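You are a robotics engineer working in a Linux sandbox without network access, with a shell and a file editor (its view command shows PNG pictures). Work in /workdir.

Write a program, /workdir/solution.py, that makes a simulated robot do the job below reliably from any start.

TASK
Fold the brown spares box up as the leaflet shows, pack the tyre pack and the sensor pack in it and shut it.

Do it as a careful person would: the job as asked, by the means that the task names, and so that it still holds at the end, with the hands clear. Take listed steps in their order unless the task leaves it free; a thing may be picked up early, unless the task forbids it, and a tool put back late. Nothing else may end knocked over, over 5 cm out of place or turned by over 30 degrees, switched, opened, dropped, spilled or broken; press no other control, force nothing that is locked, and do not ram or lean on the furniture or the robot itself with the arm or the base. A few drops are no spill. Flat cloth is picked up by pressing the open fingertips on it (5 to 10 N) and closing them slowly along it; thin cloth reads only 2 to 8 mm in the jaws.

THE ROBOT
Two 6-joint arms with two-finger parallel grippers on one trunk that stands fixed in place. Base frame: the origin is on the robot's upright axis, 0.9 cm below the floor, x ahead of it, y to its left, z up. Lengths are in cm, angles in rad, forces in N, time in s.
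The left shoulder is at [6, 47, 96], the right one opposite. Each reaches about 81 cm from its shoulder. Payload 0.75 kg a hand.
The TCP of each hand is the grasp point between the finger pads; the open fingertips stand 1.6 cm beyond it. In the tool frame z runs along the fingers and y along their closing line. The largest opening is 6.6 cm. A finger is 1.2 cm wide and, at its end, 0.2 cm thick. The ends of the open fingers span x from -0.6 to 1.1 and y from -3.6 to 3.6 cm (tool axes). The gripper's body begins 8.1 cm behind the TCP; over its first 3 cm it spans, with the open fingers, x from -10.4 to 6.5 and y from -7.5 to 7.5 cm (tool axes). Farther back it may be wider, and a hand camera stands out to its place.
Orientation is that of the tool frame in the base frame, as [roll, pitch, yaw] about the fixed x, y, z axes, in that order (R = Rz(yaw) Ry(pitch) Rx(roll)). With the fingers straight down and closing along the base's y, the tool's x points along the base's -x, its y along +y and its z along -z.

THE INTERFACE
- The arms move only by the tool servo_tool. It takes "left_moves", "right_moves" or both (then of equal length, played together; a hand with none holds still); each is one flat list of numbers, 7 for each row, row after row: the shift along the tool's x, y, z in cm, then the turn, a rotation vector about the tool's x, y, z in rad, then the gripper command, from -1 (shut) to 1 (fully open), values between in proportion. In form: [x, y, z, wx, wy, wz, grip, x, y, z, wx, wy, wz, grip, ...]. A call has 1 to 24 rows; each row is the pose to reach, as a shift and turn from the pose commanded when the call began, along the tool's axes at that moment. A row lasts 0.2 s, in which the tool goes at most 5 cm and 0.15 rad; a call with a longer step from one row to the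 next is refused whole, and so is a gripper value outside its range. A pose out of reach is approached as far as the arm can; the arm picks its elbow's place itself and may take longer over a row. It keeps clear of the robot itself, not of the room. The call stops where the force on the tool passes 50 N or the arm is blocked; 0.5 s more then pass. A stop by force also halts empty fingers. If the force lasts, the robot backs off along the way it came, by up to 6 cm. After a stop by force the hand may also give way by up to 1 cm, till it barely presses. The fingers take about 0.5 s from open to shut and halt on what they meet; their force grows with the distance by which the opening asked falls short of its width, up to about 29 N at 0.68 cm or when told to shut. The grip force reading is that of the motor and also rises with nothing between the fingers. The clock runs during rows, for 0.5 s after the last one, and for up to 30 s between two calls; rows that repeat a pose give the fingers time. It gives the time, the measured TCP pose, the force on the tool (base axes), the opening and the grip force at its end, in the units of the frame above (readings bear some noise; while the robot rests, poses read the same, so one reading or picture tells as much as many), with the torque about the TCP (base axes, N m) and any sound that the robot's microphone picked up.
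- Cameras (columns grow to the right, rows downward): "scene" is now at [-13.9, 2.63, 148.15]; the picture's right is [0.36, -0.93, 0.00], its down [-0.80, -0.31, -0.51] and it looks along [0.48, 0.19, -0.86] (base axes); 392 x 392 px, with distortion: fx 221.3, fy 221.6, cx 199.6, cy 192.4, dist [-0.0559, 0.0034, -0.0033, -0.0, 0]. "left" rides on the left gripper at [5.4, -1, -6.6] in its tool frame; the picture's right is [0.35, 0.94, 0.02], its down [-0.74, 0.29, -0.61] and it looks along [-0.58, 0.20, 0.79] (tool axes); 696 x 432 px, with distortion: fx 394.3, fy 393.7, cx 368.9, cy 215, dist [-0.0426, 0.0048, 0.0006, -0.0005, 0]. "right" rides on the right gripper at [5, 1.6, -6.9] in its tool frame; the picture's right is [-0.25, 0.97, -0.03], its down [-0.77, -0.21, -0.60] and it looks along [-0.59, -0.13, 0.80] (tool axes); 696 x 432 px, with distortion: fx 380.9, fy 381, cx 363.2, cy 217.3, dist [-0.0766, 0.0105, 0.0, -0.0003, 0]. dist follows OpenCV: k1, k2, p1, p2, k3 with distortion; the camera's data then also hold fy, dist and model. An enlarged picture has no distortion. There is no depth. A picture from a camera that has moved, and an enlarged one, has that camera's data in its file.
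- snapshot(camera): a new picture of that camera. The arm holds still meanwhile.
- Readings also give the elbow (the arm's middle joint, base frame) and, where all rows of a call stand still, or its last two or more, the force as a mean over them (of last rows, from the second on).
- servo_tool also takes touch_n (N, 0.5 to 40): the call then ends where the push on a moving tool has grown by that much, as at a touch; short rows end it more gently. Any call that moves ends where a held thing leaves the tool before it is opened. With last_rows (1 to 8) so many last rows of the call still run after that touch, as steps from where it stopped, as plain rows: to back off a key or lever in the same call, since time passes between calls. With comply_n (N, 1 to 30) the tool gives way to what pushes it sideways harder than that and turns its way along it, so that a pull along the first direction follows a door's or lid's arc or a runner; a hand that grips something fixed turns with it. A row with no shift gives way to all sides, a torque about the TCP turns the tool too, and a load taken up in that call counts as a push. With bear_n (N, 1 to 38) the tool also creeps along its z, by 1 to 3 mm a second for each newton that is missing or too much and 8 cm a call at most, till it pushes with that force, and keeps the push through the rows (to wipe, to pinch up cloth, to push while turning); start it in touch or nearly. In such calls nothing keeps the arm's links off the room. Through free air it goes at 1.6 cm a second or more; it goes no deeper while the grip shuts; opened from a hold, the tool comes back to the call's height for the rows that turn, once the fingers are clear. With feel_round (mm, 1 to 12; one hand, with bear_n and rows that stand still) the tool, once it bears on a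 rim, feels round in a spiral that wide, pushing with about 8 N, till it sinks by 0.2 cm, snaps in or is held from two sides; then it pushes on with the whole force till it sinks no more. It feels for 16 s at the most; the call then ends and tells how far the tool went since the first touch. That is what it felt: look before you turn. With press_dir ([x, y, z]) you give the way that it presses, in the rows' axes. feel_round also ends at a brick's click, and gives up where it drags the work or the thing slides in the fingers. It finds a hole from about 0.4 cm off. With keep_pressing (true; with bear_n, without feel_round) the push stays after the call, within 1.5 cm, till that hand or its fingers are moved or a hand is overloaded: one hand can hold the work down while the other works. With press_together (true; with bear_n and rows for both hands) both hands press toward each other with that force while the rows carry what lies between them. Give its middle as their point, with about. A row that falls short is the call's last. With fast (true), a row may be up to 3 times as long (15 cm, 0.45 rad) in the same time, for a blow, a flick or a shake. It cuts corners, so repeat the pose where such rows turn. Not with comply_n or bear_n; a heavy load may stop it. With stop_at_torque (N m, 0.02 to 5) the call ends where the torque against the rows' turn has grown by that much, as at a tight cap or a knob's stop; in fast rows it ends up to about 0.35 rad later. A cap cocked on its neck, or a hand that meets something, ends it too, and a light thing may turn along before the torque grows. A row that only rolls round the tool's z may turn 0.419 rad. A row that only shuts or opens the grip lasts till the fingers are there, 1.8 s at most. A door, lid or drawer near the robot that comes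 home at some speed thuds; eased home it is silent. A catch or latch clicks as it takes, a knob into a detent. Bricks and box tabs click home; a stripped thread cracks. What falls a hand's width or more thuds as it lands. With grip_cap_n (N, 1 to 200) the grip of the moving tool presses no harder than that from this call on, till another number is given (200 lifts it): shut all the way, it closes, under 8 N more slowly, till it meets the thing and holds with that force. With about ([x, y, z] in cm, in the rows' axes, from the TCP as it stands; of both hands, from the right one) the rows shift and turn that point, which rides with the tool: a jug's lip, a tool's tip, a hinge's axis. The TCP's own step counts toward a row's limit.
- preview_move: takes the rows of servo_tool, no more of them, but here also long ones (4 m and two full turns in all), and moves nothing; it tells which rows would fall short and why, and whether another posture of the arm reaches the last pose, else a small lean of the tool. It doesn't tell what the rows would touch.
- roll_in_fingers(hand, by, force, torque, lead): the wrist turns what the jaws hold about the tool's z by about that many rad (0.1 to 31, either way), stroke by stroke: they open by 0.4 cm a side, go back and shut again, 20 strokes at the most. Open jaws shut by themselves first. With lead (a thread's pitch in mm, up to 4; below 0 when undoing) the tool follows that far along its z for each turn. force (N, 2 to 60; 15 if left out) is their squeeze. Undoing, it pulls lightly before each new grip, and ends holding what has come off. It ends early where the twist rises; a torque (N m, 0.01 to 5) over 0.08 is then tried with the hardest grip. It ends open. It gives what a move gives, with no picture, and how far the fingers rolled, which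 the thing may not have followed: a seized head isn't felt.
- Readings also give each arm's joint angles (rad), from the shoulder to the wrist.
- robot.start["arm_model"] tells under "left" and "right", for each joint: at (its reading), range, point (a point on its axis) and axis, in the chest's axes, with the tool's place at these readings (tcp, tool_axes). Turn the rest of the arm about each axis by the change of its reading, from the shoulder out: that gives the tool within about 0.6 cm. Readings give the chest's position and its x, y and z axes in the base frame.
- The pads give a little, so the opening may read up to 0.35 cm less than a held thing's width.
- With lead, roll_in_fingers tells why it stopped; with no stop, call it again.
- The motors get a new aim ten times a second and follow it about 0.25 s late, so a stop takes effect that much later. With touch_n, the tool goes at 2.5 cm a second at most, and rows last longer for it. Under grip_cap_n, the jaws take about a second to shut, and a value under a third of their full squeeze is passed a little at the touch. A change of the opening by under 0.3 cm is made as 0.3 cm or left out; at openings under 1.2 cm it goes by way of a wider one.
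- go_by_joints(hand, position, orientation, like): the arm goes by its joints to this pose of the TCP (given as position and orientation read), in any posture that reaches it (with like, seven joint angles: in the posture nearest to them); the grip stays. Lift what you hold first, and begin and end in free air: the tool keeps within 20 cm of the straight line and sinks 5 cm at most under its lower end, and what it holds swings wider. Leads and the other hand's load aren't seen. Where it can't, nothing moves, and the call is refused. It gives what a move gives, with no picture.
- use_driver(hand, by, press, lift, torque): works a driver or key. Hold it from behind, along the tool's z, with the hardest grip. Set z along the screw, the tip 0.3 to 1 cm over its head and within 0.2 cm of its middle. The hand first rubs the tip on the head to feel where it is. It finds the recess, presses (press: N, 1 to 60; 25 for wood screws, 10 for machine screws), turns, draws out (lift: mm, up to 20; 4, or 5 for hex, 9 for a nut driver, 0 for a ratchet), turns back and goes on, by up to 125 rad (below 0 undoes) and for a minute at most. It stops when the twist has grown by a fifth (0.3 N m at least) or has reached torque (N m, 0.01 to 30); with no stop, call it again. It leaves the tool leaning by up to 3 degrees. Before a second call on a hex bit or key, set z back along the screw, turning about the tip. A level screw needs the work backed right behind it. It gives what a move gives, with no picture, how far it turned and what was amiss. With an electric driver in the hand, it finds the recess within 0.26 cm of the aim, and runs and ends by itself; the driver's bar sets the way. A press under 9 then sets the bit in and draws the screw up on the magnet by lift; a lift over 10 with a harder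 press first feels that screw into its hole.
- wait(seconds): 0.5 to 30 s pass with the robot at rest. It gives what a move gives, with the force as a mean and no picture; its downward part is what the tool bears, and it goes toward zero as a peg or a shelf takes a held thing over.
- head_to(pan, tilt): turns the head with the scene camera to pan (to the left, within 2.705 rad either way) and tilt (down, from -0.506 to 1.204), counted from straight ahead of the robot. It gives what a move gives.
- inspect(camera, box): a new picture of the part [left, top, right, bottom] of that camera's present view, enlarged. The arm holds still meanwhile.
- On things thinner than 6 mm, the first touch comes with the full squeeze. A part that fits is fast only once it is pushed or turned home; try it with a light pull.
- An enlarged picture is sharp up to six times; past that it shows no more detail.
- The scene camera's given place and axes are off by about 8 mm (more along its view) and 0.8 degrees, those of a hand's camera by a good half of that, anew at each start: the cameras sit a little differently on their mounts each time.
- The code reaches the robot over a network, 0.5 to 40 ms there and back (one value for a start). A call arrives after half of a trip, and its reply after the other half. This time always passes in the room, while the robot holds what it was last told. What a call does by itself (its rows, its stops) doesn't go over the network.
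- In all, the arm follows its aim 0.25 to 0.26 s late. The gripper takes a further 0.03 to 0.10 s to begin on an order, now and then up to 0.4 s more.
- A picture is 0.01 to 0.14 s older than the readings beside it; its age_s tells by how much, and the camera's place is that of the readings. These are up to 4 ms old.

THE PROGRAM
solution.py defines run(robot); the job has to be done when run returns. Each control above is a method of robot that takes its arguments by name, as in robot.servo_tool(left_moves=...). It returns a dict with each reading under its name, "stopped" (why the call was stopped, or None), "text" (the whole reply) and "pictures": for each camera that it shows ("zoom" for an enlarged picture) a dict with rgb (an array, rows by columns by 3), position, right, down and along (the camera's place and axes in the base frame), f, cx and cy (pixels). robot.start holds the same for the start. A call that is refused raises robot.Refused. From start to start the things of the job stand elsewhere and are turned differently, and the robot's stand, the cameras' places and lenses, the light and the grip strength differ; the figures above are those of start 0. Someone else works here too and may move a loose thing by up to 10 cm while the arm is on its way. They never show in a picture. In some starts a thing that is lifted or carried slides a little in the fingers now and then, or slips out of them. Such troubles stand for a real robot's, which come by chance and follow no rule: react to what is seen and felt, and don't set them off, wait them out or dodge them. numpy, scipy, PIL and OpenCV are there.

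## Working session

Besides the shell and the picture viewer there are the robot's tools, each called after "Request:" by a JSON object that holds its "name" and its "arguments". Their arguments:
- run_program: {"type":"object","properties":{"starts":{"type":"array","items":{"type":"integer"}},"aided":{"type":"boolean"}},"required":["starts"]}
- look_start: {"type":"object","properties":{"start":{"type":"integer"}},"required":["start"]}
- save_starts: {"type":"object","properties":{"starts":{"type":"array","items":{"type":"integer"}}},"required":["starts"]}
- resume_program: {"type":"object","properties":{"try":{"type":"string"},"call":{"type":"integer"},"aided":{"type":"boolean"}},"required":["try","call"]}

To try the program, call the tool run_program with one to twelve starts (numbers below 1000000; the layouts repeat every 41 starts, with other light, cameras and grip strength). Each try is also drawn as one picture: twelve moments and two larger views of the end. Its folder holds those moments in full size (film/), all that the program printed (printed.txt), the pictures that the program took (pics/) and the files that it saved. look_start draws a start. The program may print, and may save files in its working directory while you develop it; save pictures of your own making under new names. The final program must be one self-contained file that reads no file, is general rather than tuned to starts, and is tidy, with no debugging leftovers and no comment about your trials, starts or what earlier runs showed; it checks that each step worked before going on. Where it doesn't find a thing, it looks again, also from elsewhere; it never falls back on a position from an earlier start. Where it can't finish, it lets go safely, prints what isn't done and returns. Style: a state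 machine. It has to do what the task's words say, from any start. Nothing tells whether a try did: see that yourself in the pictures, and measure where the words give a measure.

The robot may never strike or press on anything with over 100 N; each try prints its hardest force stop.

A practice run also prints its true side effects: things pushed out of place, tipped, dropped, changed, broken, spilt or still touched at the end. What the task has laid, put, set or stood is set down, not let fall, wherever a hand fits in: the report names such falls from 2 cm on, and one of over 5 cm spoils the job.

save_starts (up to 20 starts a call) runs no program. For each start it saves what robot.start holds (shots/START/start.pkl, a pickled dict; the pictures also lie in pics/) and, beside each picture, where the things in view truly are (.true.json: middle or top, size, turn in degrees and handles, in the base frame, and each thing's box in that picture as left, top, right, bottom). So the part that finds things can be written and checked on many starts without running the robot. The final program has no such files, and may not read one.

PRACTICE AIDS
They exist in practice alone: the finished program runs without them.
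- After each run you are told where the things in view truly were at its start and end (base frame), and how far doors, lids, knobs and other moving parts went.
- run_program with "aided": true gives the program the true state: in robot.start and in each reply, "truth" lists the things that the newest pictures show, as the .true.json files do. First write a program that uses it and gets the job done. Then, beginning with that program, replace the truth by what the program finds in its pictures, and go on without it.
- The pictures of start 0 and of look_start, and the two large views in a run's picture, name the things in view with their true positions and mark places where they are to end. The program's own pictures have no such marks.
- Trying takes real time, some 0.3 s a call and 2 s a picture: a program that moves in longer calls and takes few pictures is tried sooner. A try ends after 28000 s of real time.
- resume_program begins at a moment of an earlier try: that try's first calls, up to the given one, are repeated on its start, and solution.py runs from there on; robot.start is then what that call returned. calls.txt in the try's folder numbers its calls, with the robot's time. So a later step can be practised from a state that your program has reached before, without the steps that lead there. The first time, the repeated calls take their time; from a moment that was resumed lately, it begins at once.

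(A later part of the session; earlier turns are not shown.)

View /workdir/runs/111_start22/film.png

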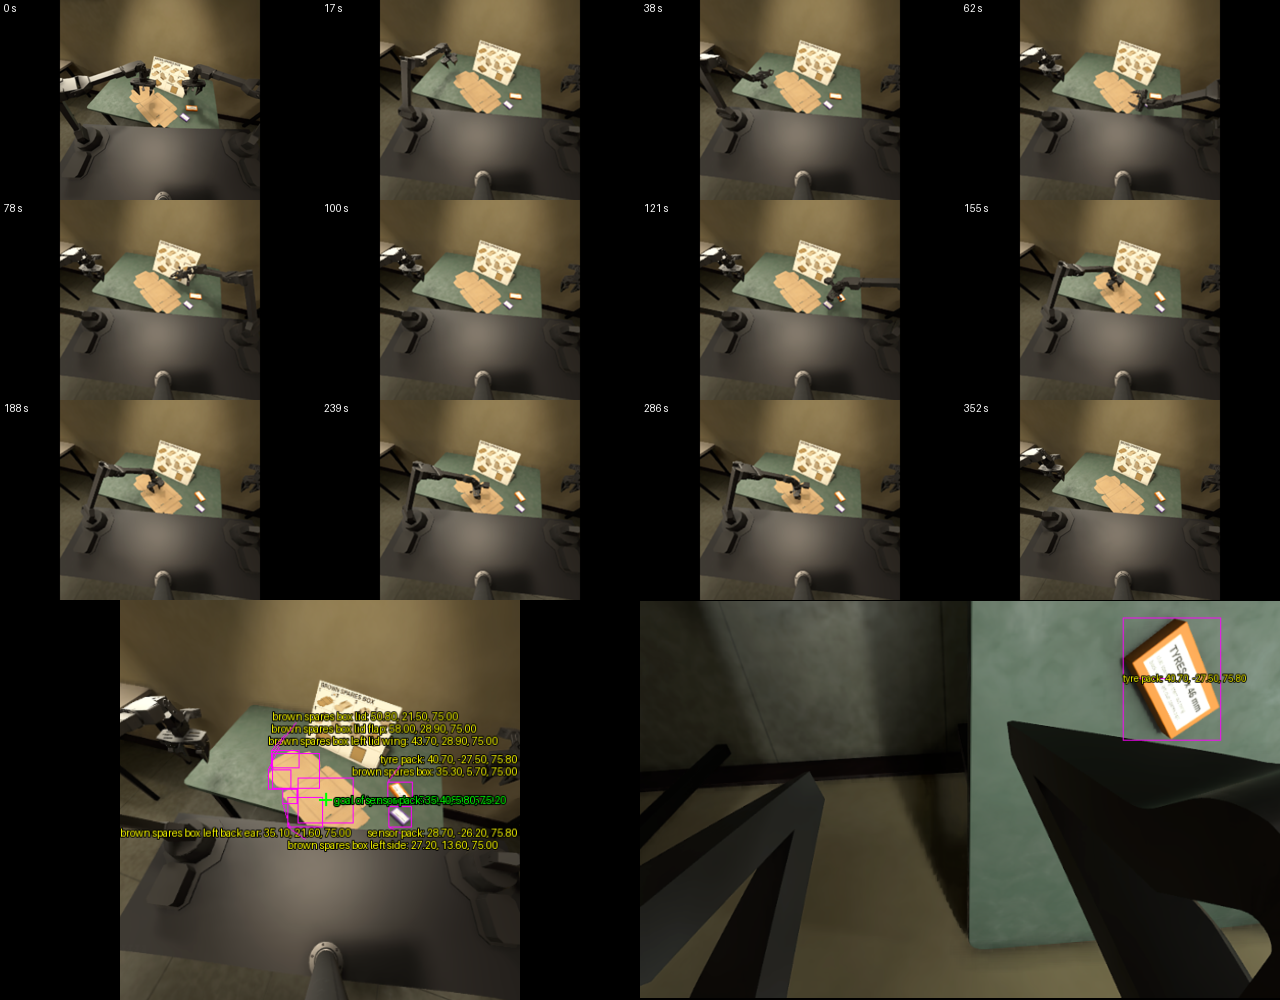

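View /workdir/runs/111_start23/film.png

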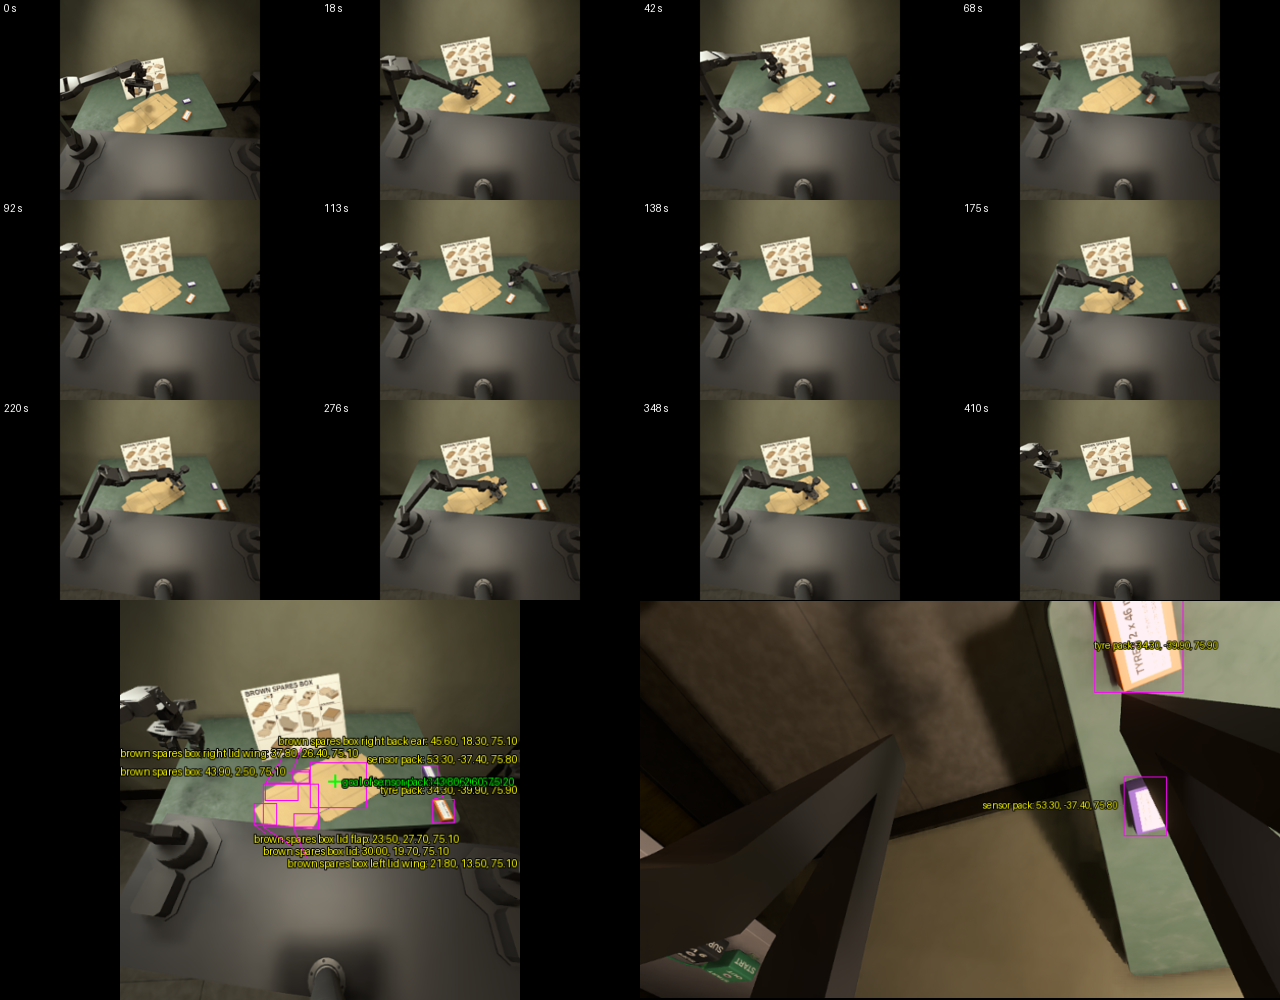

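View /workdir/runs/111_start25/film.png

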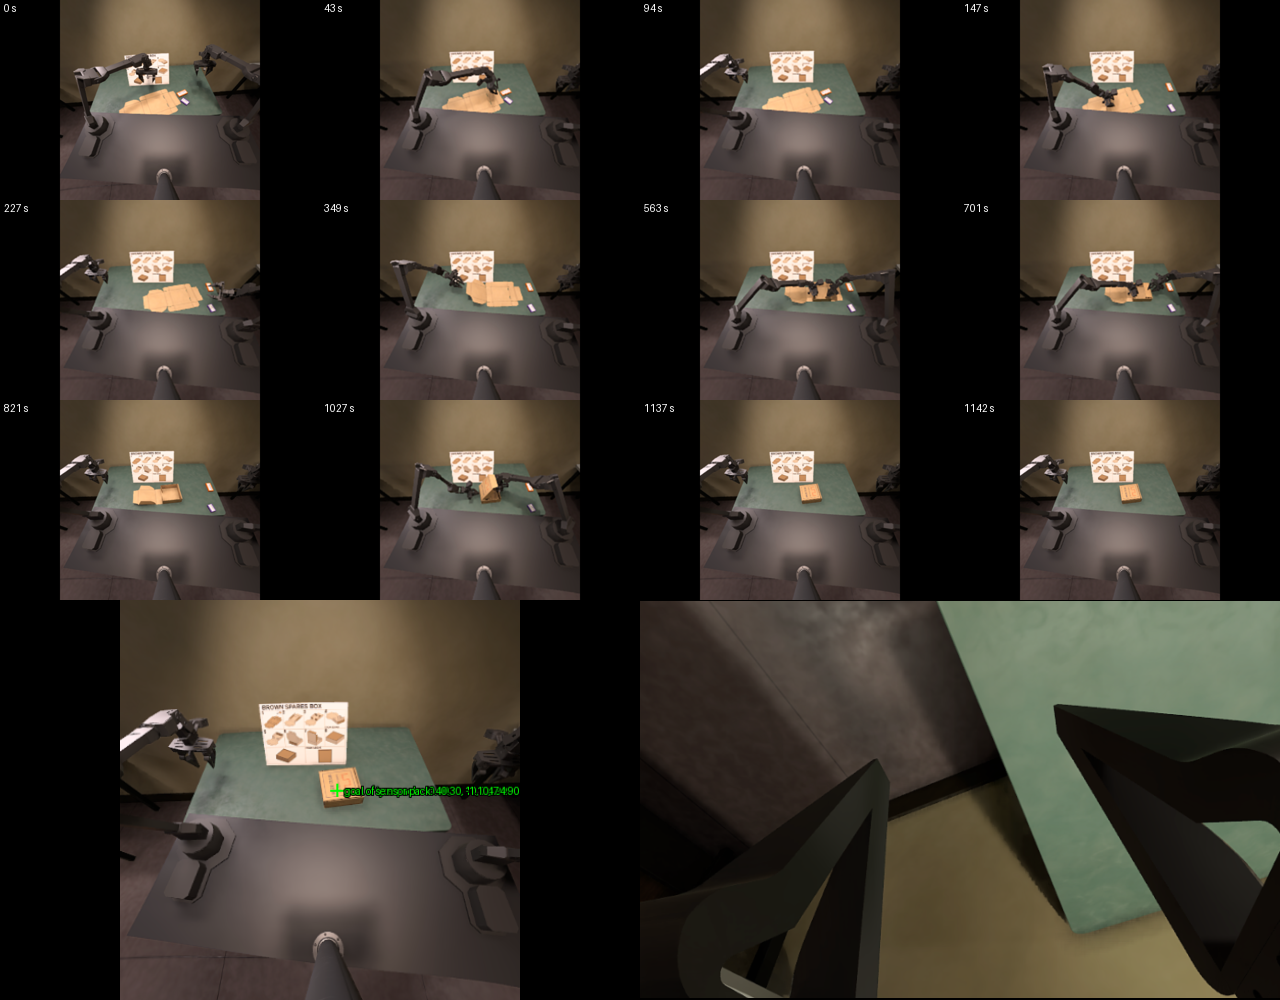

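```bash
cd /workdir && cat src/h_scripts.py
```

```text
# ---------------------------------------------------------------- the hand work, in the box frame

HOVER = 10.0
UNMOVED = Check('check_box_unmoved')


def finger(point, R, opening, toward, push=(0, 0, 0)):
    """The key pose that has the finger on the `toward` side of the jaws at this point."""
    return Key(vec(*point) - np.sign(R[:, 1] @ toward) * R[:, 1] * opening / 2, R, opening, vec(*push))


def frontward(angle):
    return vec(0, -cosd(angle), sind(angle))


def backward(angle):
    return vec(0, cosd(angle), sind(angle))


def come_down(hand, key):
    """To a key pose from above, the last bit slowly; its push begins once the hand is there."""
    return [Fly(hand, key.raised_to(HOVER)),
            move(hand, key.raised_to(key.p[2] + 1.3), stride=2, still_rows=0),
            move(hand, key.opened(key.opening), key, stride=0.6)]


def go_up(hand, key):
    return [move(hand, key.opened(key.opening), key.raised_to(HOVER), stride=2)]


def hold_key(hand, across, along, tilt, force, heading=80, opening=0.0, bank=0):
    """Fingertips that press the card onto the table."""
    R = attitude(-heading * SIDE[hand], tilt, bank)
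    return Key(vec(across, along, CARD + tip_drop(R)), R, opening, -force * EZ)


def braced(hand, keys, hold, **manner):
    """A move whose level push the other hand meets, so that the card under it doesn't slide."""
    keys = list(keys)
    return Move({hand: keys, OTHER[hand]: [hold.pushing(*-0.6 * key.push[:2], hold.push[2])
                                           for key in keys]}, **manner)


def sprung_back(angle):
    """About where a fresh crease comes to rest after it was folded this far."""
    return 0.58 * (angle - 15)


def lid_scripts(angles, top=70, dwell=4, first_lift=28, force=7):
    """Raises the lid by the flap's edge, where the long lever lets a finger's friction suffice.

    With the lid raised, the jaws can get round every other panel.
    """
    length = LID_LENGTH + FLAP_WIDTH

    def at(point, lean, push=(0, 0, 0), opening=FULL_OPENING):
        return finger(vec(0, LID_HINGE, 0) + point, attitude(0, 0, -lean), opening, EY, push)

    def beyond(gap, height, lean=9, push=(0, 0, 0)):
        return at((0, length + gap, height), lean, push)

    def on_edge(angle):
        return at((length - 0.015 * angle) * backward(angle) + 0.05 * EZ, 9 - 0.8 * angle,
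                  -force * backward(angle))

    def under_edge(angle):
        below = min(1.4, length * sind(angle) - 0.3)
        return at(length * backward(angle) - below * vec(0, 0.36, 1), 20, (0, -1.5, 0.5),
                  np.interp(angle, (15, 40), (FULL_OPENING, 2.5)))

    now = angles['lid']
    if now < 4.5:
        now, down = sprung_back(first_lift), (0, 0, -7)
        start = beyond(0.6, HOVER)
        approach = [move('left', beyond(0.6, 1), stride=2, still_rows=0),
                    move('left', beyond(0.5, 0.05), beyond(0.5, 0.05, push=down), stride=0.3)]
        lift = [*(beyond(0, 0.05, push=(0, -part * force, -6)) for part in (0.4, 0.8, 1.2, 1.2)),
                *map(on_edge, np.linspace(0, first_lift, 15)), beyond(1, 10, 0), beyond(1, 3, 20)]
    else:
        start, approach, lift = beyond(1.5, HOVER + 3, 20), [], [beyond(1.5, HOVER, 20)]
    for tilt in (30, 40):
        hold = hold_key('right', 0, 11.3, tilt, 20, 90)
        yield [*come_down('right', hold), Fly('left', start), UNMOVED, *approach,
               braced('left', lift, hold, stride=1),
               move('left', beyond(1, max(length * sind(now) - 2, 0.4), 20),
                    *map(under_edge, np.linspace(now - 2, top, 12)), dwell=dwell),
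               move('left', *map(under_edge, np.linspace(top, sprung_back(top), 4)),
                    beyond(2, HOVER, 20), beyond(2, HOVER + 7), stride=2),
               *go_up('right', hold)]


def on_lid(wall, lid, reach, inside=0.0):
    """A point `reach` along the lid and `inside` off its middle, for the back wall's and lid's angles."""
    return (vec(0, HALF_BASE, CARD / 2) + WALL_HEIGHT * backward(wall)
            + reach * backward(wall + lid) + inside * backward(wall + lid + 90))


def jaws_on(hand, point, angle, opening=0.0, back=0.0, skew=0):
    """Jaws round a panel that rises by the angle toward the hand's end of the blank, clear of the table."""
    p = point + back * vec(0, SIDE[hand] * cosd(angle), sind(angle))
    p[2] = max(p[2], 0.6 + 0.42 * opening)
    slope = max(angle, 47 + 1.7 * opening - 4.8 * p[2])
    return Key(p, attitude(0, skew, SIDE[hand] * (slope - 90)), opening)


def go_round(hand, point, angle, depth, skew=0):
    """Brings the open jaws over a raised panel's edge, to a point that lies `depth` within it."""
    outside = jaws_on(hand, point, angle, 4.5, depth + 2, skew)
    above = outside.raised_to(max(outside.p[2] + 2, HOVER))
    return [Fly(hand, above), move(hand, above, above, outside, jaws_on(hand, point, angle, 4.5, 0, skew))]


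def on_lid_end(pitch, skew, opening=0.0, back=0.0):
    return jaws_on('left', on_lid(0, pitch, LID_LENGTH - 2), pitch, opening, back, skew)


def take_lid(lid, pitch, skew):
    return [*go_round('left', on_lid(0, lid, LID_LENGTH - 2), lid, FLAP_WIDTH + 2, skew),
            move('left', on_lid_end(pitch, skew, 1.3), on_lid_end(pitch, skew), still_rows=3)]


def leave_lid(pitch, skew):
    return [move('left', *[on_lid_end(pitch, skew, 4)] * 3, on_lid_end(pitch, skew, 4, FLAP_WIDTH + 5))]


def tipping_script(hold, lid, pivot, axis, top, pitch=27, skew=0, force=0):
    """Breaks the crease of a panel that the right hand holds flat: the left turns the rest, by the lid."""
    def tipped(angle):
        return on_lid_end(pitch, skew).placed(Frame.hinged(pivot + CARD / 2 * EZ, axis, angle))

    eased = sprung_back(top) + 8
    return [*come_down('right', hold), UNMOVED, *take_lid(lid, pitch, skew),
            move('left', *(tipped(part * top).pushing(0, 0, -part * force) for part in np.linspace(0, 1, 12)),
                 dwell=4),
            move('left', *map(tipped, np.linspace(top, eased, 4))), *go_up('right', hold),
            move('left', *map(tipped, np.linspace(eased, 0, 6)), still_rows=0), *leave_lid(pitch, skew)]


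def side_lift_scripts(side, angles):
    s = ACROSS[side]
    for skew, heading, tilt in itertools.product((0, 18 * s), (90, 75, 105), (30, 42)):
        hold = hold_key('right', 11.4 * s, -4, tilt, 18, heading, bank=10 * s)
        yield tipping_script(hold, angles['lid'], HALF_BASE * s * EX, s * EY, 63, skew=skew, force=5)


def front_lift_scripts(angles):
    for pitch in (27, 20):
        yield tipping_script(hold_key('right', 0, -11.7, 35, 18, 90), angles['lid'], -HALF_BASE * EY, EX,
                             45, pitch)


def press_lid(hand, hold, lid):
    """The steps that press the raised lid flat, and those that let it up again."""
    arc = [replace(hold.opened(hold.opening), p=Frame.hinged(LID_HINGE * EY, EX, angle)(hold.p))
           for angle in np.linspace(lid + 20, 0, 5)]
    return ([Fly(hand, arc[0].raised_to(HOVER)), UNMOVED, move(hand, *arc, hold)],
            [move(hand, *arc[::-1], arc[0].raised_to(HOVER))])


def crease_moves(hand, hold, s, hinge, along, twist, tilt, width, now, top, dwell):
    """Folds a raised panel over a crease that runs along v, with the pad of the outer finger."""
    h = SIDE[hand]
    R = attitude(-h * (90 - s * twist), tilt, -s * h * (5 + twist / 4))

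    def at(out, up, inward=0.0, lift=0.0):
        return finger((s * (hinge + out), along, up + tip_drop(R)), R, FULL_OPENING, s * EX,
                      (-s * inward, 0, lift))

    def on_face(angle, push):
        out, up = vec(cosd(angle), sind(angle)) * (width if angle < 90 else width - 1.35)
        up = max(0.25 + up - 0.15 * cosd(angle) - 1.35 * (angle < 90), 0.15)
        return at(out + 0.15 * sind(angle), up, push * sind(max(angle, 90)), push * cosd(max(angle, 60)))

    def beside(angle):
        return at(width * cosd(angle) + 2.2, max(width * sind(angle) - 1.35, 0.4))

    rest = sprung_back(top)
    return [Fly(hand, beside(now).raised_to(HOVER + 3)),
            move(hand, beside(now).raised_to(HOVER), beside(now)),
            braced(hand, (on_face(angle, np.interp(angle, (20, 40, 125, 135), (6, 3.5, 3.5, 6.5)))
                          for angle in (now, *np.linspace(now, top, 20))), hold, dwell=dwell),
            move(hand, *(on_face(angle, 2) for angle in np.linspace(top, rest, 5)),
                 beside(rest), beside(rest).raised_to(HOVER))]


def side_scripts(side, angles, top=152, dwell=12):
    s = ACROSS[side]
    for twist, tilt, hand in itertools.product((0, 12, 24), (33, 42), ('right', 'left')):
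        hold = hold_key(OTHER[hand], -4 * s, -1.5 * SIDE[hand], 32, 21, 90)
        yield [*come_down(OTHER[hand], hold), UNMOVED,
               *crease_moves(hand, hold, s, HALF_BASE, 2.5 * SIDE[hand], twist, tilt, SIDE_HEIGHT,
                             angles[f'{side} side'], top, dwell),
               *go_up(OTHER[hand], hold)]


def wing_lift_scripts(side, angles, top=65):
    """For a wing that has stayed flat: the left jaws take it by its faces and turn it up."""
    s, lid = ACROSS[side], angles['lid']

    def on_wing(pitch):
        return on_lid(0, pitch, LID_LENGTH - 4) + s * (HALF_LID + 2.4) * EX

    def turned(pitch, angle, opening=0.0, back=0.0):
        return jaws_on('left', on_wing(pitch), pitch, opening, back).placed(
            Frame.hinged(on_lid(0, pitch, 0) + s * HALF_LID * EX, -s * backward(pitch), angle))

    for pitch in (36, 44, 30):
        yield held_by_front([
            *go_round('left', on_wing(lid), lid, 3),
            move('left', turned(pitch, 0, 4.5), turned(pitch, 0, 1.3), turned(pitch, 0), still_rows=3),
            move('left', *(turned(pitch, angle) for angle in np.linspace(0, top, 12)), dwell=4),
            move('left', *[turned(pitch, top / 2, 3)] * 3, turned(pitch, top / 2, 3, 12))])


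def wing_scripts(side, angles, top=158, dwell=8):
    s = ACROSS[side]
    for twist, (tilt, hold_tilt) in itertools.product((0, 12, 24), ((32, 31), (24, 40))):
        hold = hold_key('right', -4 * s, 17, hold_tilt, 22)
        down, up = press_lid('right', hold, angles['lid'])
        yield [*down, *crease_moves('left', hold, s, HALF_LID, 22, twist, tilt, WING_WIDTH,
                                    angles[f'{side} wing'], top, dwell), *up]


def led_by_flap(angles, way, dwell, way_back, pull=7):
    """The left jaws clamp the flap by its faces and lead it through angles of back wall, lid and flap.

    They pull along the lid, so that the back wall rises rather than the lid's softer crease folds.
    """
    def on_flap(wall, lid, flap):
        return on_lid(wall, lid, LID_LENGTH) + 1.2 * backward(wall + lid + flap), wall + lid + flap

    def clamping(station, opening=0.0, back=0.0):
        return jaws_on('left', *on_flap(*station), opening, back)

    def leading(*stations):
        return [clamping(station).pushing(*pull * backward(station[:2].sum()))
                for a, b in zip(stations, stations[1:]) for station in np.linspace(a, b, 7)[1:]]

    now, rest = [angles[name] for name in ('back wall', 'lid', 'flap')], way_back[-1]
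    return [*go_round('left', *on_flap(*now), FLAP_WIDTH - 1),
            move('left', clamping(now, 2.5), clamping(now, 1.3), clamping(now), still_rows=3),
            move('left', *leading(now, *way), dwell=dwell),
            move('left', *leading(way[-1], *way_back), clamping(rest), clamping(rest),
                 *[clamping(rest, 3.5)] * 3, clamping(rest, 3.5, 6))]


def back_lift_scripts(angles, dwell=12):
    hold, flap = hold_key('right', 0, 1, 0, 20, 0, bank=15), angles['flap']
    for top in (72, 65):
        yield [*come_down('right', hold), UNMOVED,
               *led_by_flap(angles, [(top, 22, flap)], dwell, [(sprung_back(top), 26, flap)]),
               *go_up('right', hold)]


def flap_scripts(angles, top=114, dwell=0.5):
    rest = sprung_back(top)
    yield held_by_front(led_by_flap(angles, [(18, 8, angles['flap'] + 40), (18, 8, top)], dwell,
                                    [(20, 12, rest + 20), (22, 20, rest)]))


def ear_scripts(side, end, angles, top=150, dwell=8):
    """A finger swings an ear in, round the standing side's end.

    It leans so that its tip always leads: a push higher up would tip the side and jam the ear.
    """
    s, e, side_angle = ACROSS[side], ALONG[end], angles[f'{side} side']
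    hand = 'left' if end == 'back' else 'right'
    inward = vec(-s * sind(side_angle), 0, cosd(side_angle))
    hinge = vec(s * (HALF_BASE + cosd(side_angle)), e * EAR_HINGE, 0.2 + sind(side_angle))
    start = min(angles[f'{side} {end} ear'], 75) - 12
    for twist, (tilt, hold_tilt, hold_along) in itertools.product((0, 12, 24), ((35, 34, 2.7), (41, 41, 1))):
        def at(angle, gap, opening, force=0.0):
            behind = sind(angle) * e * EY - cosd(angle) * inward
            lead = np.interp(angle, (50, 100, 125, 150), (8 + twist / 4, 0, -12, -27))
            return finger(hinge + 5 * (cosd(angle) * e * EY + sind(angle) * inward) + gap * behind,
                          attitude(-e * (90 - s * twist), tilt, -s * e * lead), opening, s * EX,
                          -force * behind)

        hold, first = hold_key(OTHER[hand], 0, -hold_along * e, hold_tilt, 15), at(start, 0.8, 5)
        moves = [Fly(hand, first.raised_to(HOVER)), UNMOVED,
                 move(hand, first.raised_to(8), first.raised_to(7), first, still_rows=0),
                 move(hand, *(at(angle, 0.4, np.interp(angle, (60, 90, 105, 125), (5, 2.5, 2.5, 0)), 1.2)
                              for angle in np.linspace(start, top, 16)), dwell=dwell),
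                 move(hand, *(at(angle, 0.8, 0) for angle in np.linspace(top - 10, 60, 6)),
                      at(60, 1, 0).raised_to(HOVER))]
        if end == 'back' and angles['front wall'] > 60:
            yield held_by_front(moves)
        else:
            yield [*come_down(OTHER[hand], hold), *moves, *go_up(OTHER[hand], hold)]


def on_front(wall, top_crease, inner_crease, reach, gap=0.0):
    """A point on the inner wall, `gap` off its outer face, for these angles of the front's creases."""
    inner = wall + top_crease + inner_crease
    return (vec(0, -HALF_BASE, CARD / 2) + WALL_HEIGHT * frontward(wall)
            + WALL_TOP * frontward(wall + top_crease) + reach * frontward(inner)
            + gap * frontward(inner - 90))


def on_front_wall(wall, reach, gap=0.0):
    return vec(0, -HALF_BASE, CARD / 2) + reach * frontward(wall) + gap * frontward(wall - 90)


def front_finger(point, push=(0, 0, 0), lean=8, opening=FULL_OPENING):
    """Jaws that close along v, with the finger nearer the front at this point."""
    return finger(point, attitude(0, 0, lean), opening, -EY, push)


def spanning(front, back, push=(0, 0, 0)):
    """Jaws that close along v, with a fingertip at each of two points."""
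    span = vec(*back) - front
    return front_finger(front, push, bearing(span[1:]), norm(span))


def front_scripts(angles, wall_top=66, top=118):
    """Clamps the inner wall and the wall top in the jaws, and breaks the two creases below them."""
    def on_top(wall, fold):
        return on_front_wall(wall, WALL_HEIGHT) + 0.2 * frontward(wall + fold), wall + fold

    def clamping(wall, fold, opening=0.0, back=0.0):
        return jaws_on('right', *on_top(wall, fold), opening, back)

    fold = angles['wall top'] + angles['inner wall']
    stations = [*np.linspace((42, fold), (wall_top, 40), 6), *np.linspace((wall_top, 40), (10, top), 8)]
    for tilt in (25, 35):
        hold = hold_key('left', 0, 11.5, tilt, 18, 90, 5)
        yield [*come_down('left', hold), UNMOVED,
               *go_round('right', *on_top(angles['front wall'], fold), INNER_WALL + 1),
               move('right', *(clamping(42, fold, opening) for opening in (3, 1.3, 0)), still_rows=3),
               move('right', *(clamping(*station) for station in stations), dwell=4),
               move('right', clamping(20, 90), clamping(32, 62), *[clamping(32, 62, 3)] * 3,
                    clamping(32, 62, 3, 9)),
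               *go_up('left', hold)]


def roll_scripts(angles):
    """Stands the front wall up with one finger and rolls the inner wall over with the other."""
    def wedge(point, lean, push=(0, 0, 0)):
        return front_finger(point, push, lean, 0)

    def raising(angle, lean, opening, reach):
        return front_finger(on_front_wall(angle, reach, 0.25), 4 * frontward(angle + 90), lean, opening)

    def rolling(angle, along, push, reach=2.8):
        top_crease = min(0.9 * angle, 88)
        return spanning((0, along, 2.7), on_front(87, top_crease, angle - top_crease, reach, 0.2),
                        (0, *push))

    pinch = wedge((0, -8.3, 1.2), -3)
    keys = [rolling(75, -9.1, (3, -0.5)), rolling(103, -9.1, (2, -2)), rolling(50, -9.05, (4, 0)),
            rolling(75, -9.1, (3, -0.5)), rolling(90, -9.1, (3, -1.5)),
            rolling(105, -9.1, (2, -2), 3), rolling(120, -9.2, (1.5, -2.5), 3.2),
            spanning((0, -9.2, 2.5), (0, -5.2, 2.7), (0, 1, -3)),
            spanning((0, -9.3, 1.6), (0, -5.9, 1.3), (0, 1, -4)),
            spanning((0, -9.2, 1.4), (0, -6.8, 1.2), (0, 0, -2)),
            spanning((0, -9.1, 1.3), (0, -7.6, 1.2)), pinch]
    moves = [
        Fly('right', wedge((0, -20, HOVER), 42)), UNMOVED,
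        move('right', wedge((0, -19, 8), 42), wedge((0, -17, 2), 42)),
        move('right', wedge((0, -16, 0.9), 42), wedge((0, -13.8, 0.8), 42, (0, 1, 1))),
        move('right', *(wedge(on_front_wall(angle, 5.05 - 0.03 * angle), 39.5 + 0.22 * angle,
                              3 * frontward(angle + 90)) for angle in range(16, 67, 10))),
        move('right', *(raising(66, 54, opening, 3) for opening in range(1, 6))),
        move('right', raising(76, 54, 5, 2.8), raising(85, 52, 5, 2.6)),
        *(move('right', key) for key in keys),
        *locking()]
    for tilt in (40, 44):
        hold = hold_key('left', 0, 2.3, tilt, 22)
        yield [*come_down('left', hold), *moves, *go_up('left', hold)]


def astride_front(height, opening, tilt=0):
    return Key(vec(0, -8.3, height), attitude(0, tilt), opening)


def locking(force=23):
    """Pinches the rolled wall and lets go while pushing down, which seats the tabs in their slots."""
    pinch, loose, steps = astride_front(1.3, 0), astride_front(1.5, 1.8), []
    pressed = pinch.pushing(0, 0, -force)
    for grip in (FULL_GRIP, 14, FULL_GRIP):
        step = partial(move, 'right', grip=grip, unless_clicked=True)
        steps += [step(pinch, still_rows=5),
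                  step(*[pressed] * 4, replace(pressed, opening=1.3), still_rows=3), step(loose)]
    return [*steps, move('right', loose, astride_front(2.8, 3), astride_front(7, 3),
                         front_finger((0, -15, HOVER), opening=3), stride=2)]


def lock_scripts(angles):
    yield [Fly('right', astride_front(HOVER, 5)), UNMOVED,
           move('right', astride_front(HOVER, 5), astride_front(1.2, 5)),
           move('right', *(astride_front(1.2, opening) for opening in (4, 3, 2, 1))), *locking()]


def take_front(height, tilt=0):
    return [Fly('right', astride_front(HOVER, 3.5, tilt)), UNMOVED,
            move('right', astride_front(HOVER, 3.5, tilt), astride_front(height, 3.5, tilt)),
            move('right', astride_front(height, 0, tilt), still_rows=3), Check('check_wall_held')]


def leave_front(key):
    return [move('right', key, *[key.opened(3)] * 3, key.opened(3).raised_to(HOVER), stride=2)]


def held_by_front(moves):
    hold = astride_front(2, 0)
    return [*take_front(2), move('right', hold.pushing(0, 3, -10)), *moves, *leave_front(hold)]


def from_behind(point, tilt, opening=0.0):
    return Key(vec(*point), attitude(-90, tilt), opening)


def back_wall_scripts(angles, dwell=25):
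    """Reaches under the lid, slides down it and stands the back wall upright, to crease it."""
    way_in = [from_behind((0, 36, 20), 45), from_behind((0, 33, 11), 70), from_behind((0, 24, 8.3), 85)]
    yield held_by_front([
        Fly('left', way_in[0]), move('left', *way_in, stride=2, swing=7),
        move('left', from_behind((0, 18, 8), 85), from_behind((0, 12.5, 4.4), 68),
             from_behind((0, 8.7, 4.4), 65), dwell=dwell),
        move('left', from_behind((0, 12.5, 4.6), 68), *way_in[::-1], stride=2, swing=7)])


def shut_scripts(angles):
    """One hand brings the lid over; the other, astride the flap's crease, tucks the flap in."""
    def pushing_lid(wall, lid, reach, tilt):
        return from_behind(on_lid(wall, lid, reach, -0.35), tilt)

    def on_top(lid):
        return on_lid(90, lid, 12.8, -0.15)

    def tucking(lid, flap, push=(0, 0, 0), above=0.0):
        on_flap = (on_lid(90, lid, LID_LENGTH) + 2.7 * backward(90 + lid + flap)
                   + 0.15 * backward(lid + flap))
        return spanning(on_flap + above * EZ, on_top(lid) + above * EZ, push)

    def from_front(along, height, tilt, opening, heading=90):
        return Key(vec(0, along, height), attitude(heading, tilt), opening)

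    back_stop = from_behind((0, 9, 4.3), 65, 6)
    home = spanning((0, -10.2, 5.7), on_top(89.5), (0, 0, -3))
    yield [
        Fly('right', from_front(-14, HOVER, 45, 0)), Fly('left', from_behind((0, 30, 18), 45)), UNMOVED,
        move('right', from_front(-11, 4.3, 65, 6), from_front(-9, 4.3, 65, 6), stride=2.5, swing=7),
        move('left', from_behind((0, 26, 10), 70), from_behind((0, 17, 8.3), 76), stride=2, swing=7),
        move('left', pushing_lid(50, 25, 4.5, 76), pushing_lid(70, 35, 4, 74), pushing_lid(90, 48, 4, 68),
             pushing_lid(90, 56, 4, 64), pushing_lid(90, 62, 6, 62), stride=1),
        move('right', from_front(-13, 5, 60, 5.6), from_front(-14, 16, 25, 5.6, 60),
             tucking(60, 55, above=3.5), stride=2.5, swing=7),
        move('right', tucking(60, 55), tucking(65, 55), tucking(69, 55, (0, 0, -1))),
        move('left', from_behind((0, 4, 11), 65), from_behind((0, 12, 10), 65, 5),
             from_behind((0, 11, 4.3), 65, 6), back_stop),
        Move({'right': [tucking(69, 70, (0, 1, -1)), tucking(69, 85, (0, 1, -1)),
                        tucking(69, 104, (0, 2.5, -1))], 'left': [back_stop.pushing(0, -2, 0)]}),
        *(move('right', tucking(lid, 103, (0, 2.5, -1))) for lid in (73, 76, 78.5)),
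        move('right', spanning((0, -9.3, 6.6), on_top(79.5), (0, 0, -2)),
             spanning((0, -10, 6.3), on_top(85), (0, 0, -3)), home, dwell=5),
        move('left', from_behind((0, 13, 5), 65, 6), from_behind((0, 16, HOVER), 55, 6)),
        *go_up('right', home)]


# ---------------------------------------------------------------- moving things, in the base frame

PACK_GRIP = 6
PACK_SEATS = {'tyre pack': Frame.level(-2.5, 0, CARD, 90), 'sensor pack': Frame.level(3.3, 0, CARD, 90)}
OVER_CARD, OVER_WALLS = 0.7, 6.8


def way_between(start, end, count):
    change = start.change_to(end)
    return [start.nudged(part * change) for part in np.linspace(0, 1, count)]


def blank_slide_scripts(box, goal, force=14):
    """The open fingertips of one hand press on the base and take the blank along."""
    along = 0 if any(box.angles[f'{side} back ear'] > 20 for side in ACROSS) else 6
    for hand, heading, tilt in itertools.product(SIDE, (80, 100, 55), (15, 30, 42)):
        press = hold_key(hand, 0, along, tilt, force, heading, FULL_OPENING)
        keys = [press.placed(place) for place in way_between(box.place, goal, 6)]
        travel = keys[-1].p - keys[0].p
        push = press.push + 0.5 * force * travel / max(norm(travel), 2)
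        yield [*placed(come_down(hand, press), box.place), UNMOVED,
               move(hand, *(key.pushing(*push) for key in keys), stride=0.6, swing=2, bearing=force - 2),
               *placed(go_up(hand, press), goal)]


def lid_slide_scripts(box, goal):
    """The left jaws take the raised lid by its faces and lead the blank."""
    for pitch, skew in itertools.product((32, 24), (0, 18, -18)):
        hold = on_lid_end(pitch, skew)
        yield [UNMOVED, *placed(take_lid(box.angles['lid'], pitch, skew), box.place),
               move('left', *map(hold.placed, way_between(box.place, goal, 6)), stride=0.8, swing=1.5),
               *placed(leave_lid(pitch, skew), goal)]


def tray_slide_scripts(box, goal):
    for tilt in (0, 15, -15):
        hold = astride_front(3, 0, tilt)
        yield [*placed(take_front(3, tilt), box.place),
               move('right', *map(hold.placed, way_between(box.place, goal, 6)), stride=1, swing=2),
               *placed(leave_front(hold), goal)]


def pack_push_scripts(pack, spot):
    """Two fingertips push a pack along the table."""
    way = Frame(pack.place.p, turn(EZ, bearing(spot - pack.place.p)))
    start, end = way.local(pack.corners())[:, 0].min() - 1.8, way.local(spot)[0] - 3.5
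    for aside, hand, tilt, heading in itertools.product(
            (0, 30, -30, 55, -55), ('right', 'left'), (10, 28, 45), (0, 180)):
        first, last = (Key(vec(reach, 0, 1), attitude(heading + aside, tilt), 3.2) for reach in (start, end))
        yield placed([*come_down(hand, first), move(hand, last, stride=1),
                      *go_up(hand, replace(last, p=last.p - EX))], way)


def carrying_scripts(pack, seat, lift):
    """Takes a pack across its width, carries it this high and sets it down on a seat."""
    holds = [(tilt, 0) for tilt in (22, 10, 0, 32)]
    if lift < OVER_WALLS:
        holds += [(40, 0), (-45, 0), (45, pack.size[0] / 2 - 2)]
    for laid, (tilt, short), taken in itertools.product((0, 180), holds, (0, 180)):
        def over(place, heading, height, opening=0.0):
            return Key(vec(-short * cosd(heading), 0, 0.55 + height), attitude(heading, tilt),
                       opening).placed(place)

        start, end = partial(over, pack.place, taken), partial(over, seat, laid)
        loose, holding = pack.size[1] + 1.1, dict(grip=PACK_GRIP, carrying=True)
        yield [Fly('right', start(HOVER)), move('right', start(4, FULL_OPENING), stride=2),
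               Check('check_pack_unmoved'), move('right', start(0, FULL_OPENING), stride=1),
               move('right', start(0), still_rows=7, grip=PACK_GRIP), Check('check_pack_held'),
               move('right', start(min(lift, 1.5)), stride=1, **holding),
               move('right', *(start(lift).toward(end(lift), part) for part in np.linspace(0, 1, 5)),
                    stride=3, swing=8, **holding),
               move('right', end(0), **holding),
               move('right', *[end(0, loose)] * 3, end(HOVER, loose), stride=2)]
```

```bash
cd /workdir && cat src/i_plan.py | sed -n 1,160p; cat src/c_box.py
```

```text
# ---------------------------------------------------------------- where to work

COMFORT = 2.5
SHIFT_COST = 6.0
IMPOSSIBLE = 100.0
PACK_ROOM = 12.0
EASY_REACH = 56.0
CALIBRATED_RANGE = 12.0


@dataclass(frozen=True)
class Fold:
    """A stage of the folding: its scripts, the angles it leaves, and a point the card swings out to."""
    scripts: object
    leaves: dict
    swing: tuple = (0, 0, 0)


def folds_in_order():
    folds = {'lid': Fold(lid_scripts, {'lid': 33})}
    for side in ('far', 'near'):
        folds[f'{side} side lift'] = Fold(partial(side_lift_scripts, side),
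                                          {f'{side} side': 30, f'{side} wing': 14, 'lid': 27},
                                          (16 * ACROSS[side], 26, 0))
    for side in ('far', 'near'):
        folds[f'{side} side'] = Fold(partial(side_scripts, side),
                                     {f'{side} side': 87, f'{side} back ear': -5, f'{side} front ear': -5})
    for end, side in itertools.product(('back', 'front'), ACROSS):
        folds[f'{side} {end} ear'] = Fold(partial(ear_scripts, side, end), {f'{side} {end} ear': 88})
    folds['front wall lift'] = Fold(front_lift_scripts, {'front wall': 20, 'lid': 27})
    folds['front'] = Fold(front_scripts, {'front wall': 20, 'wall top': 62})
    folds['roll'] = Fold(roll_scripts, {'front wall': 90, 'wall top': 81, 'inner wall': 99})
    folds['lock'] = Fold(lock_scripts, {'wall top': 81, 'inner wall': 99})
    for side in ACROSS:
        folds[f'{side} wing lift'] = Fold(partial(wing_lift_scripts, side), {f'{side} wing': 27})
    for side in ACROSS:
        folds[f'{side} wing'] = Fold(partial(wing_scripts, side), {f'{side} wing': 94, 'lid': 8})
    folds['back wall lift'] = Fold(back_lift_scripts, {'back wall': 28, 'lid': 28})
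    folds['flap'] = Fold(flap_scripts, {'back wall': 17, 'lid': 29, 'flap': 54})
    folds['back wall'] = Fold(back_wall_scripts, {'back wall': 47, 'lid': 35})
    folds['shut'] = Fold(shut_scripts, {'back wall': 90, 'lid': 90, 'flap': 88})
    return folds


FOLDS = folds_in_order()


def script_margin(script, room, places):
    """How many cm a script has to spare with its frame at each of the places."""
    origins, turns = stacked(places)
    margin = np.full(len(places), np.inf)
    for hand in SIDE:
        keys = {tuple(np.round(np.r_[key.p / (0.7, 2, 2), 6 * key.R[:, 2]])): key
                for key in keys_of(script, hand)}
        if keys:
            tips, R = stacked(keys.values())
            margin = np.minimum(margin, room.hand_margin(
                hand, origins[:, None] + tips @ np.swapaxes(turns, 1, 2), turns[:, None] @ R))
    return margin


def short_of(needed, distance):
    return np.maximum(needed - distance, 0)


def unease(margin):
    return np.clip(COMFORT - margin, 0, 20) ** 2 + IMPOSSIBLE * (margin < 0)


def script_costs(scripts, room, places):
    return np.array([unease(script_margin(script, room, places)) + 0.25 * rank
                     for rank, script in enumerate(scripts)])


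def best_script(scripts, room, place=BASE):
    """The script that suits the place best, in the base frame, or None if none can be done."""
    scripts = list(scripts)
    costs = script_costs(scripts, room, [place])[:, 0]
    return placed(scripts[costs.argmin()], place) if costs.min() < IMPOSSIBLE else None


def sparing(box, scripts):
    """Those scripts in which the grippers' bodies keep off the box."""
    card, faces = box.rims()[0][::2], ConvexHull(HAND_HULL).equations
    return (script for script in scripts
            if all((((card - key.p) @ key.R) @ faces[:, :3].T + faces[:, 3]).max(1).min() > 0
                   for hand in SIDE for key in keys_of(script, hand)))


def table_used(box, script):
    """Points in the box frame where the card or the hands come low enough to meet a pack."""
    hands = [key.p + np.r_[HAND_HULL, np.outer((0.5, -0.5), key.opening * EY)] @ key.R.T
             for hand in SIDE for key in keys_of(script, hand)]
    points = np.concatenate([box.rims()[0], *hands])
    return points[points[:, 2] < PACK_HEIGHT + 1]


class Planner:
    """Chooses places for the box where the arms reach and the leaflet and the platform are clear."""

    def __init__(self, room):
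        self.room = room
        self.places = [Frame.level(x, y, room.height, yaw) for x, y, yaw in itertools.product(
            np.arange(30, 47, 1.25), np.arange(-16, 13, 2), np.arange(-24, 25, 6))]
        self.shapes, self.areas, self.scripts, box = {}, {}, {}, Box(BASE)
        for name, fold in FOLDS.items():
            self.scripts[name] = list(fold.scripts(box.angles))
            self.areas[name] = hull_of(table_used(box, self.scripts[name][0]))
            before, box = box, box.folded(fold.leaves)
            self.shapes[name] = np.r_[[fold.swing], before.rims()[0], box.rims()[0]][::8]
        self.costs = {name: self.cost(name, self.places) for name in FOLDS}

    def cost(self, name, places):
        origins, turns = stacked(places)

        def placed(points):
            return origins[:, None] + points @ np.swapaxes(turns, 1, 2)

        resting = placed(np.array(list(itertools.product((-8, 8), (-14, 28), (0,)))))
        fits = np.minimum(self.room.off_leaflet(placed(self.shapes[name])).min(1) - 1,
                          depth_inside(self.room.table, resting).min(1) + 3)
        front = placed(self.shapes[name][:, 1].min() * EY)[:, 0]
        crowding = 0.1 * np.maximum(PACK_ROOM - depth_inside(self.room.table, front), 0)
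        return script_costs(self.scripts[name], self.room, places).min(0) + unease(fits) + crowding

    def place_for(self, names, box, shifts_in_a_row):
        """Where the box should lie for the first of these folds, with few shifts for all of them."""
        total = np.zeros(len(self.places) + 1)
        for name in reversed(names):
            total = (np.r_[self.costs[name], self.cost(name, [box.place])]
                     + np.minimum(total, total.min() + SHIFT_COST))
        distances = vec(*map(box.place.distance, self.places))
        total[:-1] += SHIFT_COST + shifts_in_a_row ** 2 / 2 + 0.03 * distances
        if box.is_flat():
            total[-1] += 0.5 * short_of(distances[total[:-1].argmin()], CALIBRATED_RANGE - 4)
        for index in np.argsort(total):
            if index == len(self.places) or self.can_slide(box, self.places[index]):
                return (self.places + [box.place])[index]

    def can_slide(self, box, goal):
        shape = box.place.local(box.rims()[0][::4])
        gaps = [self.room.off_leaflet(place(shape)).min() for place in way_between(box.place, goal, 8)]
        return min(gaps) >= min(gaps[0], 2) - 0.1

    def area_for(self, names, places):
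        """The outline on the table that these folds need free, with the box at all of these places."""
        outline = np.pad(np.concatenate([self.areas[name] for name in names]), ((0, 0), (0, 1)))
        return hull_of(np.concatenate([place(outline) for place in places]))


def reach_to(hand, points):
    return norm((points - shoulder(hand))[..., :2])


@dataclass
class Clearing:
    """Chooses spots for a pack: off the areas that the work needs now and later, and in easy reach."""
    room: Room
    box: Box
    pack: Pack
# ---------------------------------------------------------------- the box

CARD = 0.3
HALF_BASE = 8.65
SIDE_HEIGHT = 5.27
EAR_HINGE = 8.3
WALL_HEIGHT = 5.3
WALL_TOP = 0.68
INNER_WALL = 5.02
LID_LENGTH = 16.25
HALF_LID = 8.2
WING_WIDTH = 4.42
LID_HINGE = HALF_BASE + WALL_HEIGHT
FLAP_WIDTH = 4.3
TABS = 2
ACROSS = {'near': -1, 'far': 1}
ALONG = {'front': -1, 'back': 1}


@dataclass(frozen=True)
class Panel:
    """A panel as it lies in the flat blank. Its outline begins and ends on its crease."""
    parent: str
    outward: np.ndarray
    outline: np.ndarray

    def rim(self, spacing=0.35):
        """Points along the outline in the middle of the card, and the outline's direction."""
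        points, directions = [], []
        for a, b in zip(self.outline[:-1], self.outline[1:]):
            length = norm(b - a)
            for reach in np.arange(0.3, length - 0.25, spacing):
                points.append(a + (b - a) * reach / length)
                directions.append((b - a) / length)
        return np.array(points), np.array(directions)


def cut_blank():
    def panel(parent, outward, corners, flip=(1, 1)):
        return Panel(parent, outward, np.c_[np.array(corners) * flip, [CARD / 2] * len(corners)])

    def mirrored(*half):
        return [*half, *((-u, v) for u, v in reversed(half))]

    panels = {
        'base': panel('', EY, mirrored((8.65, -8.65), (8.65, 8.65))),
        'front wall': panel('base', -EY, mirrored((8.77, -8.65), (8.77, -13.97))),
        'wall top': panel('front wall', -EY, mirrored((8.35, -13.97), (8.35, -14.65))),
        'inner wall': panel('wall top', -EY, mirrored(
            (8.35, -14.65), (8.08, -19.67), (6.5, -19.67), (6.3, -19.97), (3.2, -19.97),
            (3, -19.67))),
        'back wall': panel('base', EY, mirrored((8.62, 8.65), (8.62, 13.95))),
        'lid': panel('back wall', EY, mirrored((8.2, 13.95), (8.2, 30.2))),
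        'flap': panel('lid', EY, mirrored((7.67, 30.2), (6.5, 34.5))),
    }
    for side, s in ACROSS.items():
        panels[f'{side} side'] = panel(
            'base', s * EX, [(8.65, -8.3), (13.92, -8.3), (13.92, 8.3), (8.65, 8.3)], (s, 1))
        panels[f'{side} wing'] = panel(
            'lid', s * EX, [(8.2, 29.4), (12.62, 27.7), (12.62, 19.45), (11.1, 16.5),
                            (10, 15.35), (9.15, 14.75), (8.2, 14.55)], (s, 1))
        for end, e in ALONG.items():
            panels[f'{side} {end} ear'] = panel(
                f'{side} side', e * EY,
                [(8.97, 8.3), (8.97, 14.25), (12.75, 14.25), (13.73, 12.35), (13.73, 8.3)], (s, e))
    return panels


PANELS = cut_blank()
RIMS = {name: panel.rim() for name, panel in PANELS.items()}
CHART_CELLS, CHART_CORNER = 25, vec(-15, -21)


def chart_blank():
    """A raster of the flat blank that holds each panel's number, counted from 1."""
    chart = np.zeros((57 * CHART_CELLS, 30 * CHART_CELLS), np.uint8)
    for number, panel in enumerate(PANELS.values(), 1):
        corners = np.round((panel.outline[:, :2] - CHART_CORNER) * CHART_CELLS)
        cv2.fillPoly(chart, [corners.astype(np.int32)], number)
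    return chart


def charted(points):
    """The number of the panel that lies at these points of the flat blank, or 0."""
    cells = (points[..., :2] - CHART_CORNER) * CHART_CELLS
    cells = np.clip(cells + 0.5, 0, np.array(CHART.shape[::-1]) - 1).astype(int)
    return CHART[cells[..., 1], cells[..., 0]]


def top_edges():
    """Points on the flat blank's upper cut edges, and their directions with the card to the left."""
    points, directions = (np.concatenate(part) for part in zip(*RIMS.values()))
    left, right = (charted(points + way * np.cross(EZ, directions)) > 0 for way in (0.15, -0.15))
    parts = [(points[left != right], np.where(left[:, None], directions, -directions)[left != right])]
    for a, b in ((2.93, 6.55), (-6.55, -2.93)):
        slot = np.c_[[(a, -7.72), (b, -7.72), (b, -8.16), (a, -8.16)], [CARD / 2] * 4]
        parts.append(Panel('', EY, slot).rim())
    points, directions = (np.concatenate(part) for part in zip(*parts))
    return points + CARD / 2 * EZ, directions


def outline_strokes(spacing=0.8):
    """Short strokes round the panels, with each one's panel and whether it runs along the crease."""
    strokes = []
    for number, panel in list(enumerate(PANELS.values()))[1:]:
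        for side, (a, b) in enumerate(zip(np.roll(panel.outline, 1, 0), panel.outline)):
            points = np.linspace(a, b, int(norm(b - a) / spacing) + 2)
            strokes += [(ends, number, side == 0) for ends in zip(points, points[1:])]
    return map(np.array, zip(*strokes))


CHART = chart_blank()
STROKES, STROKE_PANELS, STROKE_ON_CREASE = outline_strokes()
CORNERS = np.array([np.resize(panel.outline[:, None] + np.outer((-0.5, 0.5), CARD * EZ), (24, 3))
                    for panel in PANELS.values()])
TOP_EDGES = top_edges()


def carried_by(name):
    """A panel and all that turn with it."""
    return [name] + [carried for child, panel in PANELS.items() if panel.parent == name
                     for carried in carried_by(child)]


class Box:
    """The box at a place, with each crease folded by an angle."""

    def __init__(self, place, angles=None):
        self.place = place
        self.angles = {**dict.fromkeys(PANELS, 0.0), **(angles or {})}
        self.frames = {}
        for name, panel in PANELS.items():
            self.frames[name] = self.frames.get(panel.parent, place) @ Frame.hinged(
                panel.outline[0], np.cross(panel.outward, EZ), self.angles[name])

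    def is_flat(self):
        return not any(self.angles.values())

    def at(self, place):
        return Box(place, self.angles)

    def folded(self, angles):
        return Box(self.place, {**self.angles, **angles})

    def rims(self, names=PANELS):
        """Points on the panels' outlines, with the outline's direction and the panel's normal."""
        parts = [(self.frames[name](RIMS[name][0]), RIMS[name][1] @ self.frames[name].R.T,
                  np.tile(self.frames[name].R[:, 2], (len(RIMS[name][0]), 1))) for name in names]
        return [np.concatenate(part) for part in zip(*parts)]

    def depth(self, eye, targets, layers=(0, CARD)):
        """Where the rays from the eye meet card, in parts of the way to the targets, or inf."""
        origins, turns = stacked(self.frames.values())
        starts, rays = (eye - origins)[:, None] @ turns, (targets.reshape(-1, 3) - eye) @ turns
        parts = (vec(*layers)[:, None, None] - starts[..., 2]) / (rays[..., 2] + 1e-9)
        met = charted(starts + parts[..., None] * rays) == np.arange(1, len(PANELS) + 1)[:, None]
        return np.where(met & (parts > 0), parts, np.inf).min((0, 1)).reshape(targets.shape[:-1])

    def silhouette(self, eye, names=PANELS):
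        """Points of these panels on the box's outline as the eye sees it, and the way out."""
        points, directions, normals = self.rims(names)
        across = np.cross(directions, points - eye)
        across /= norm(across)[:, None]
        free = [np.isinf(self.depth(eye, points + way * vec(0.25, 0.5, 0.8)[:, None, None] * across))
                .all(0) for way in (1, -1)]
        out = np.where(free[0][:, None], across, -across)
        points = points + CARD / 2 * normals * np.sign((normals * out).sum(1))[:, None]
        return points[free[0] != free[1]], out[free[0] != free[1]]
```

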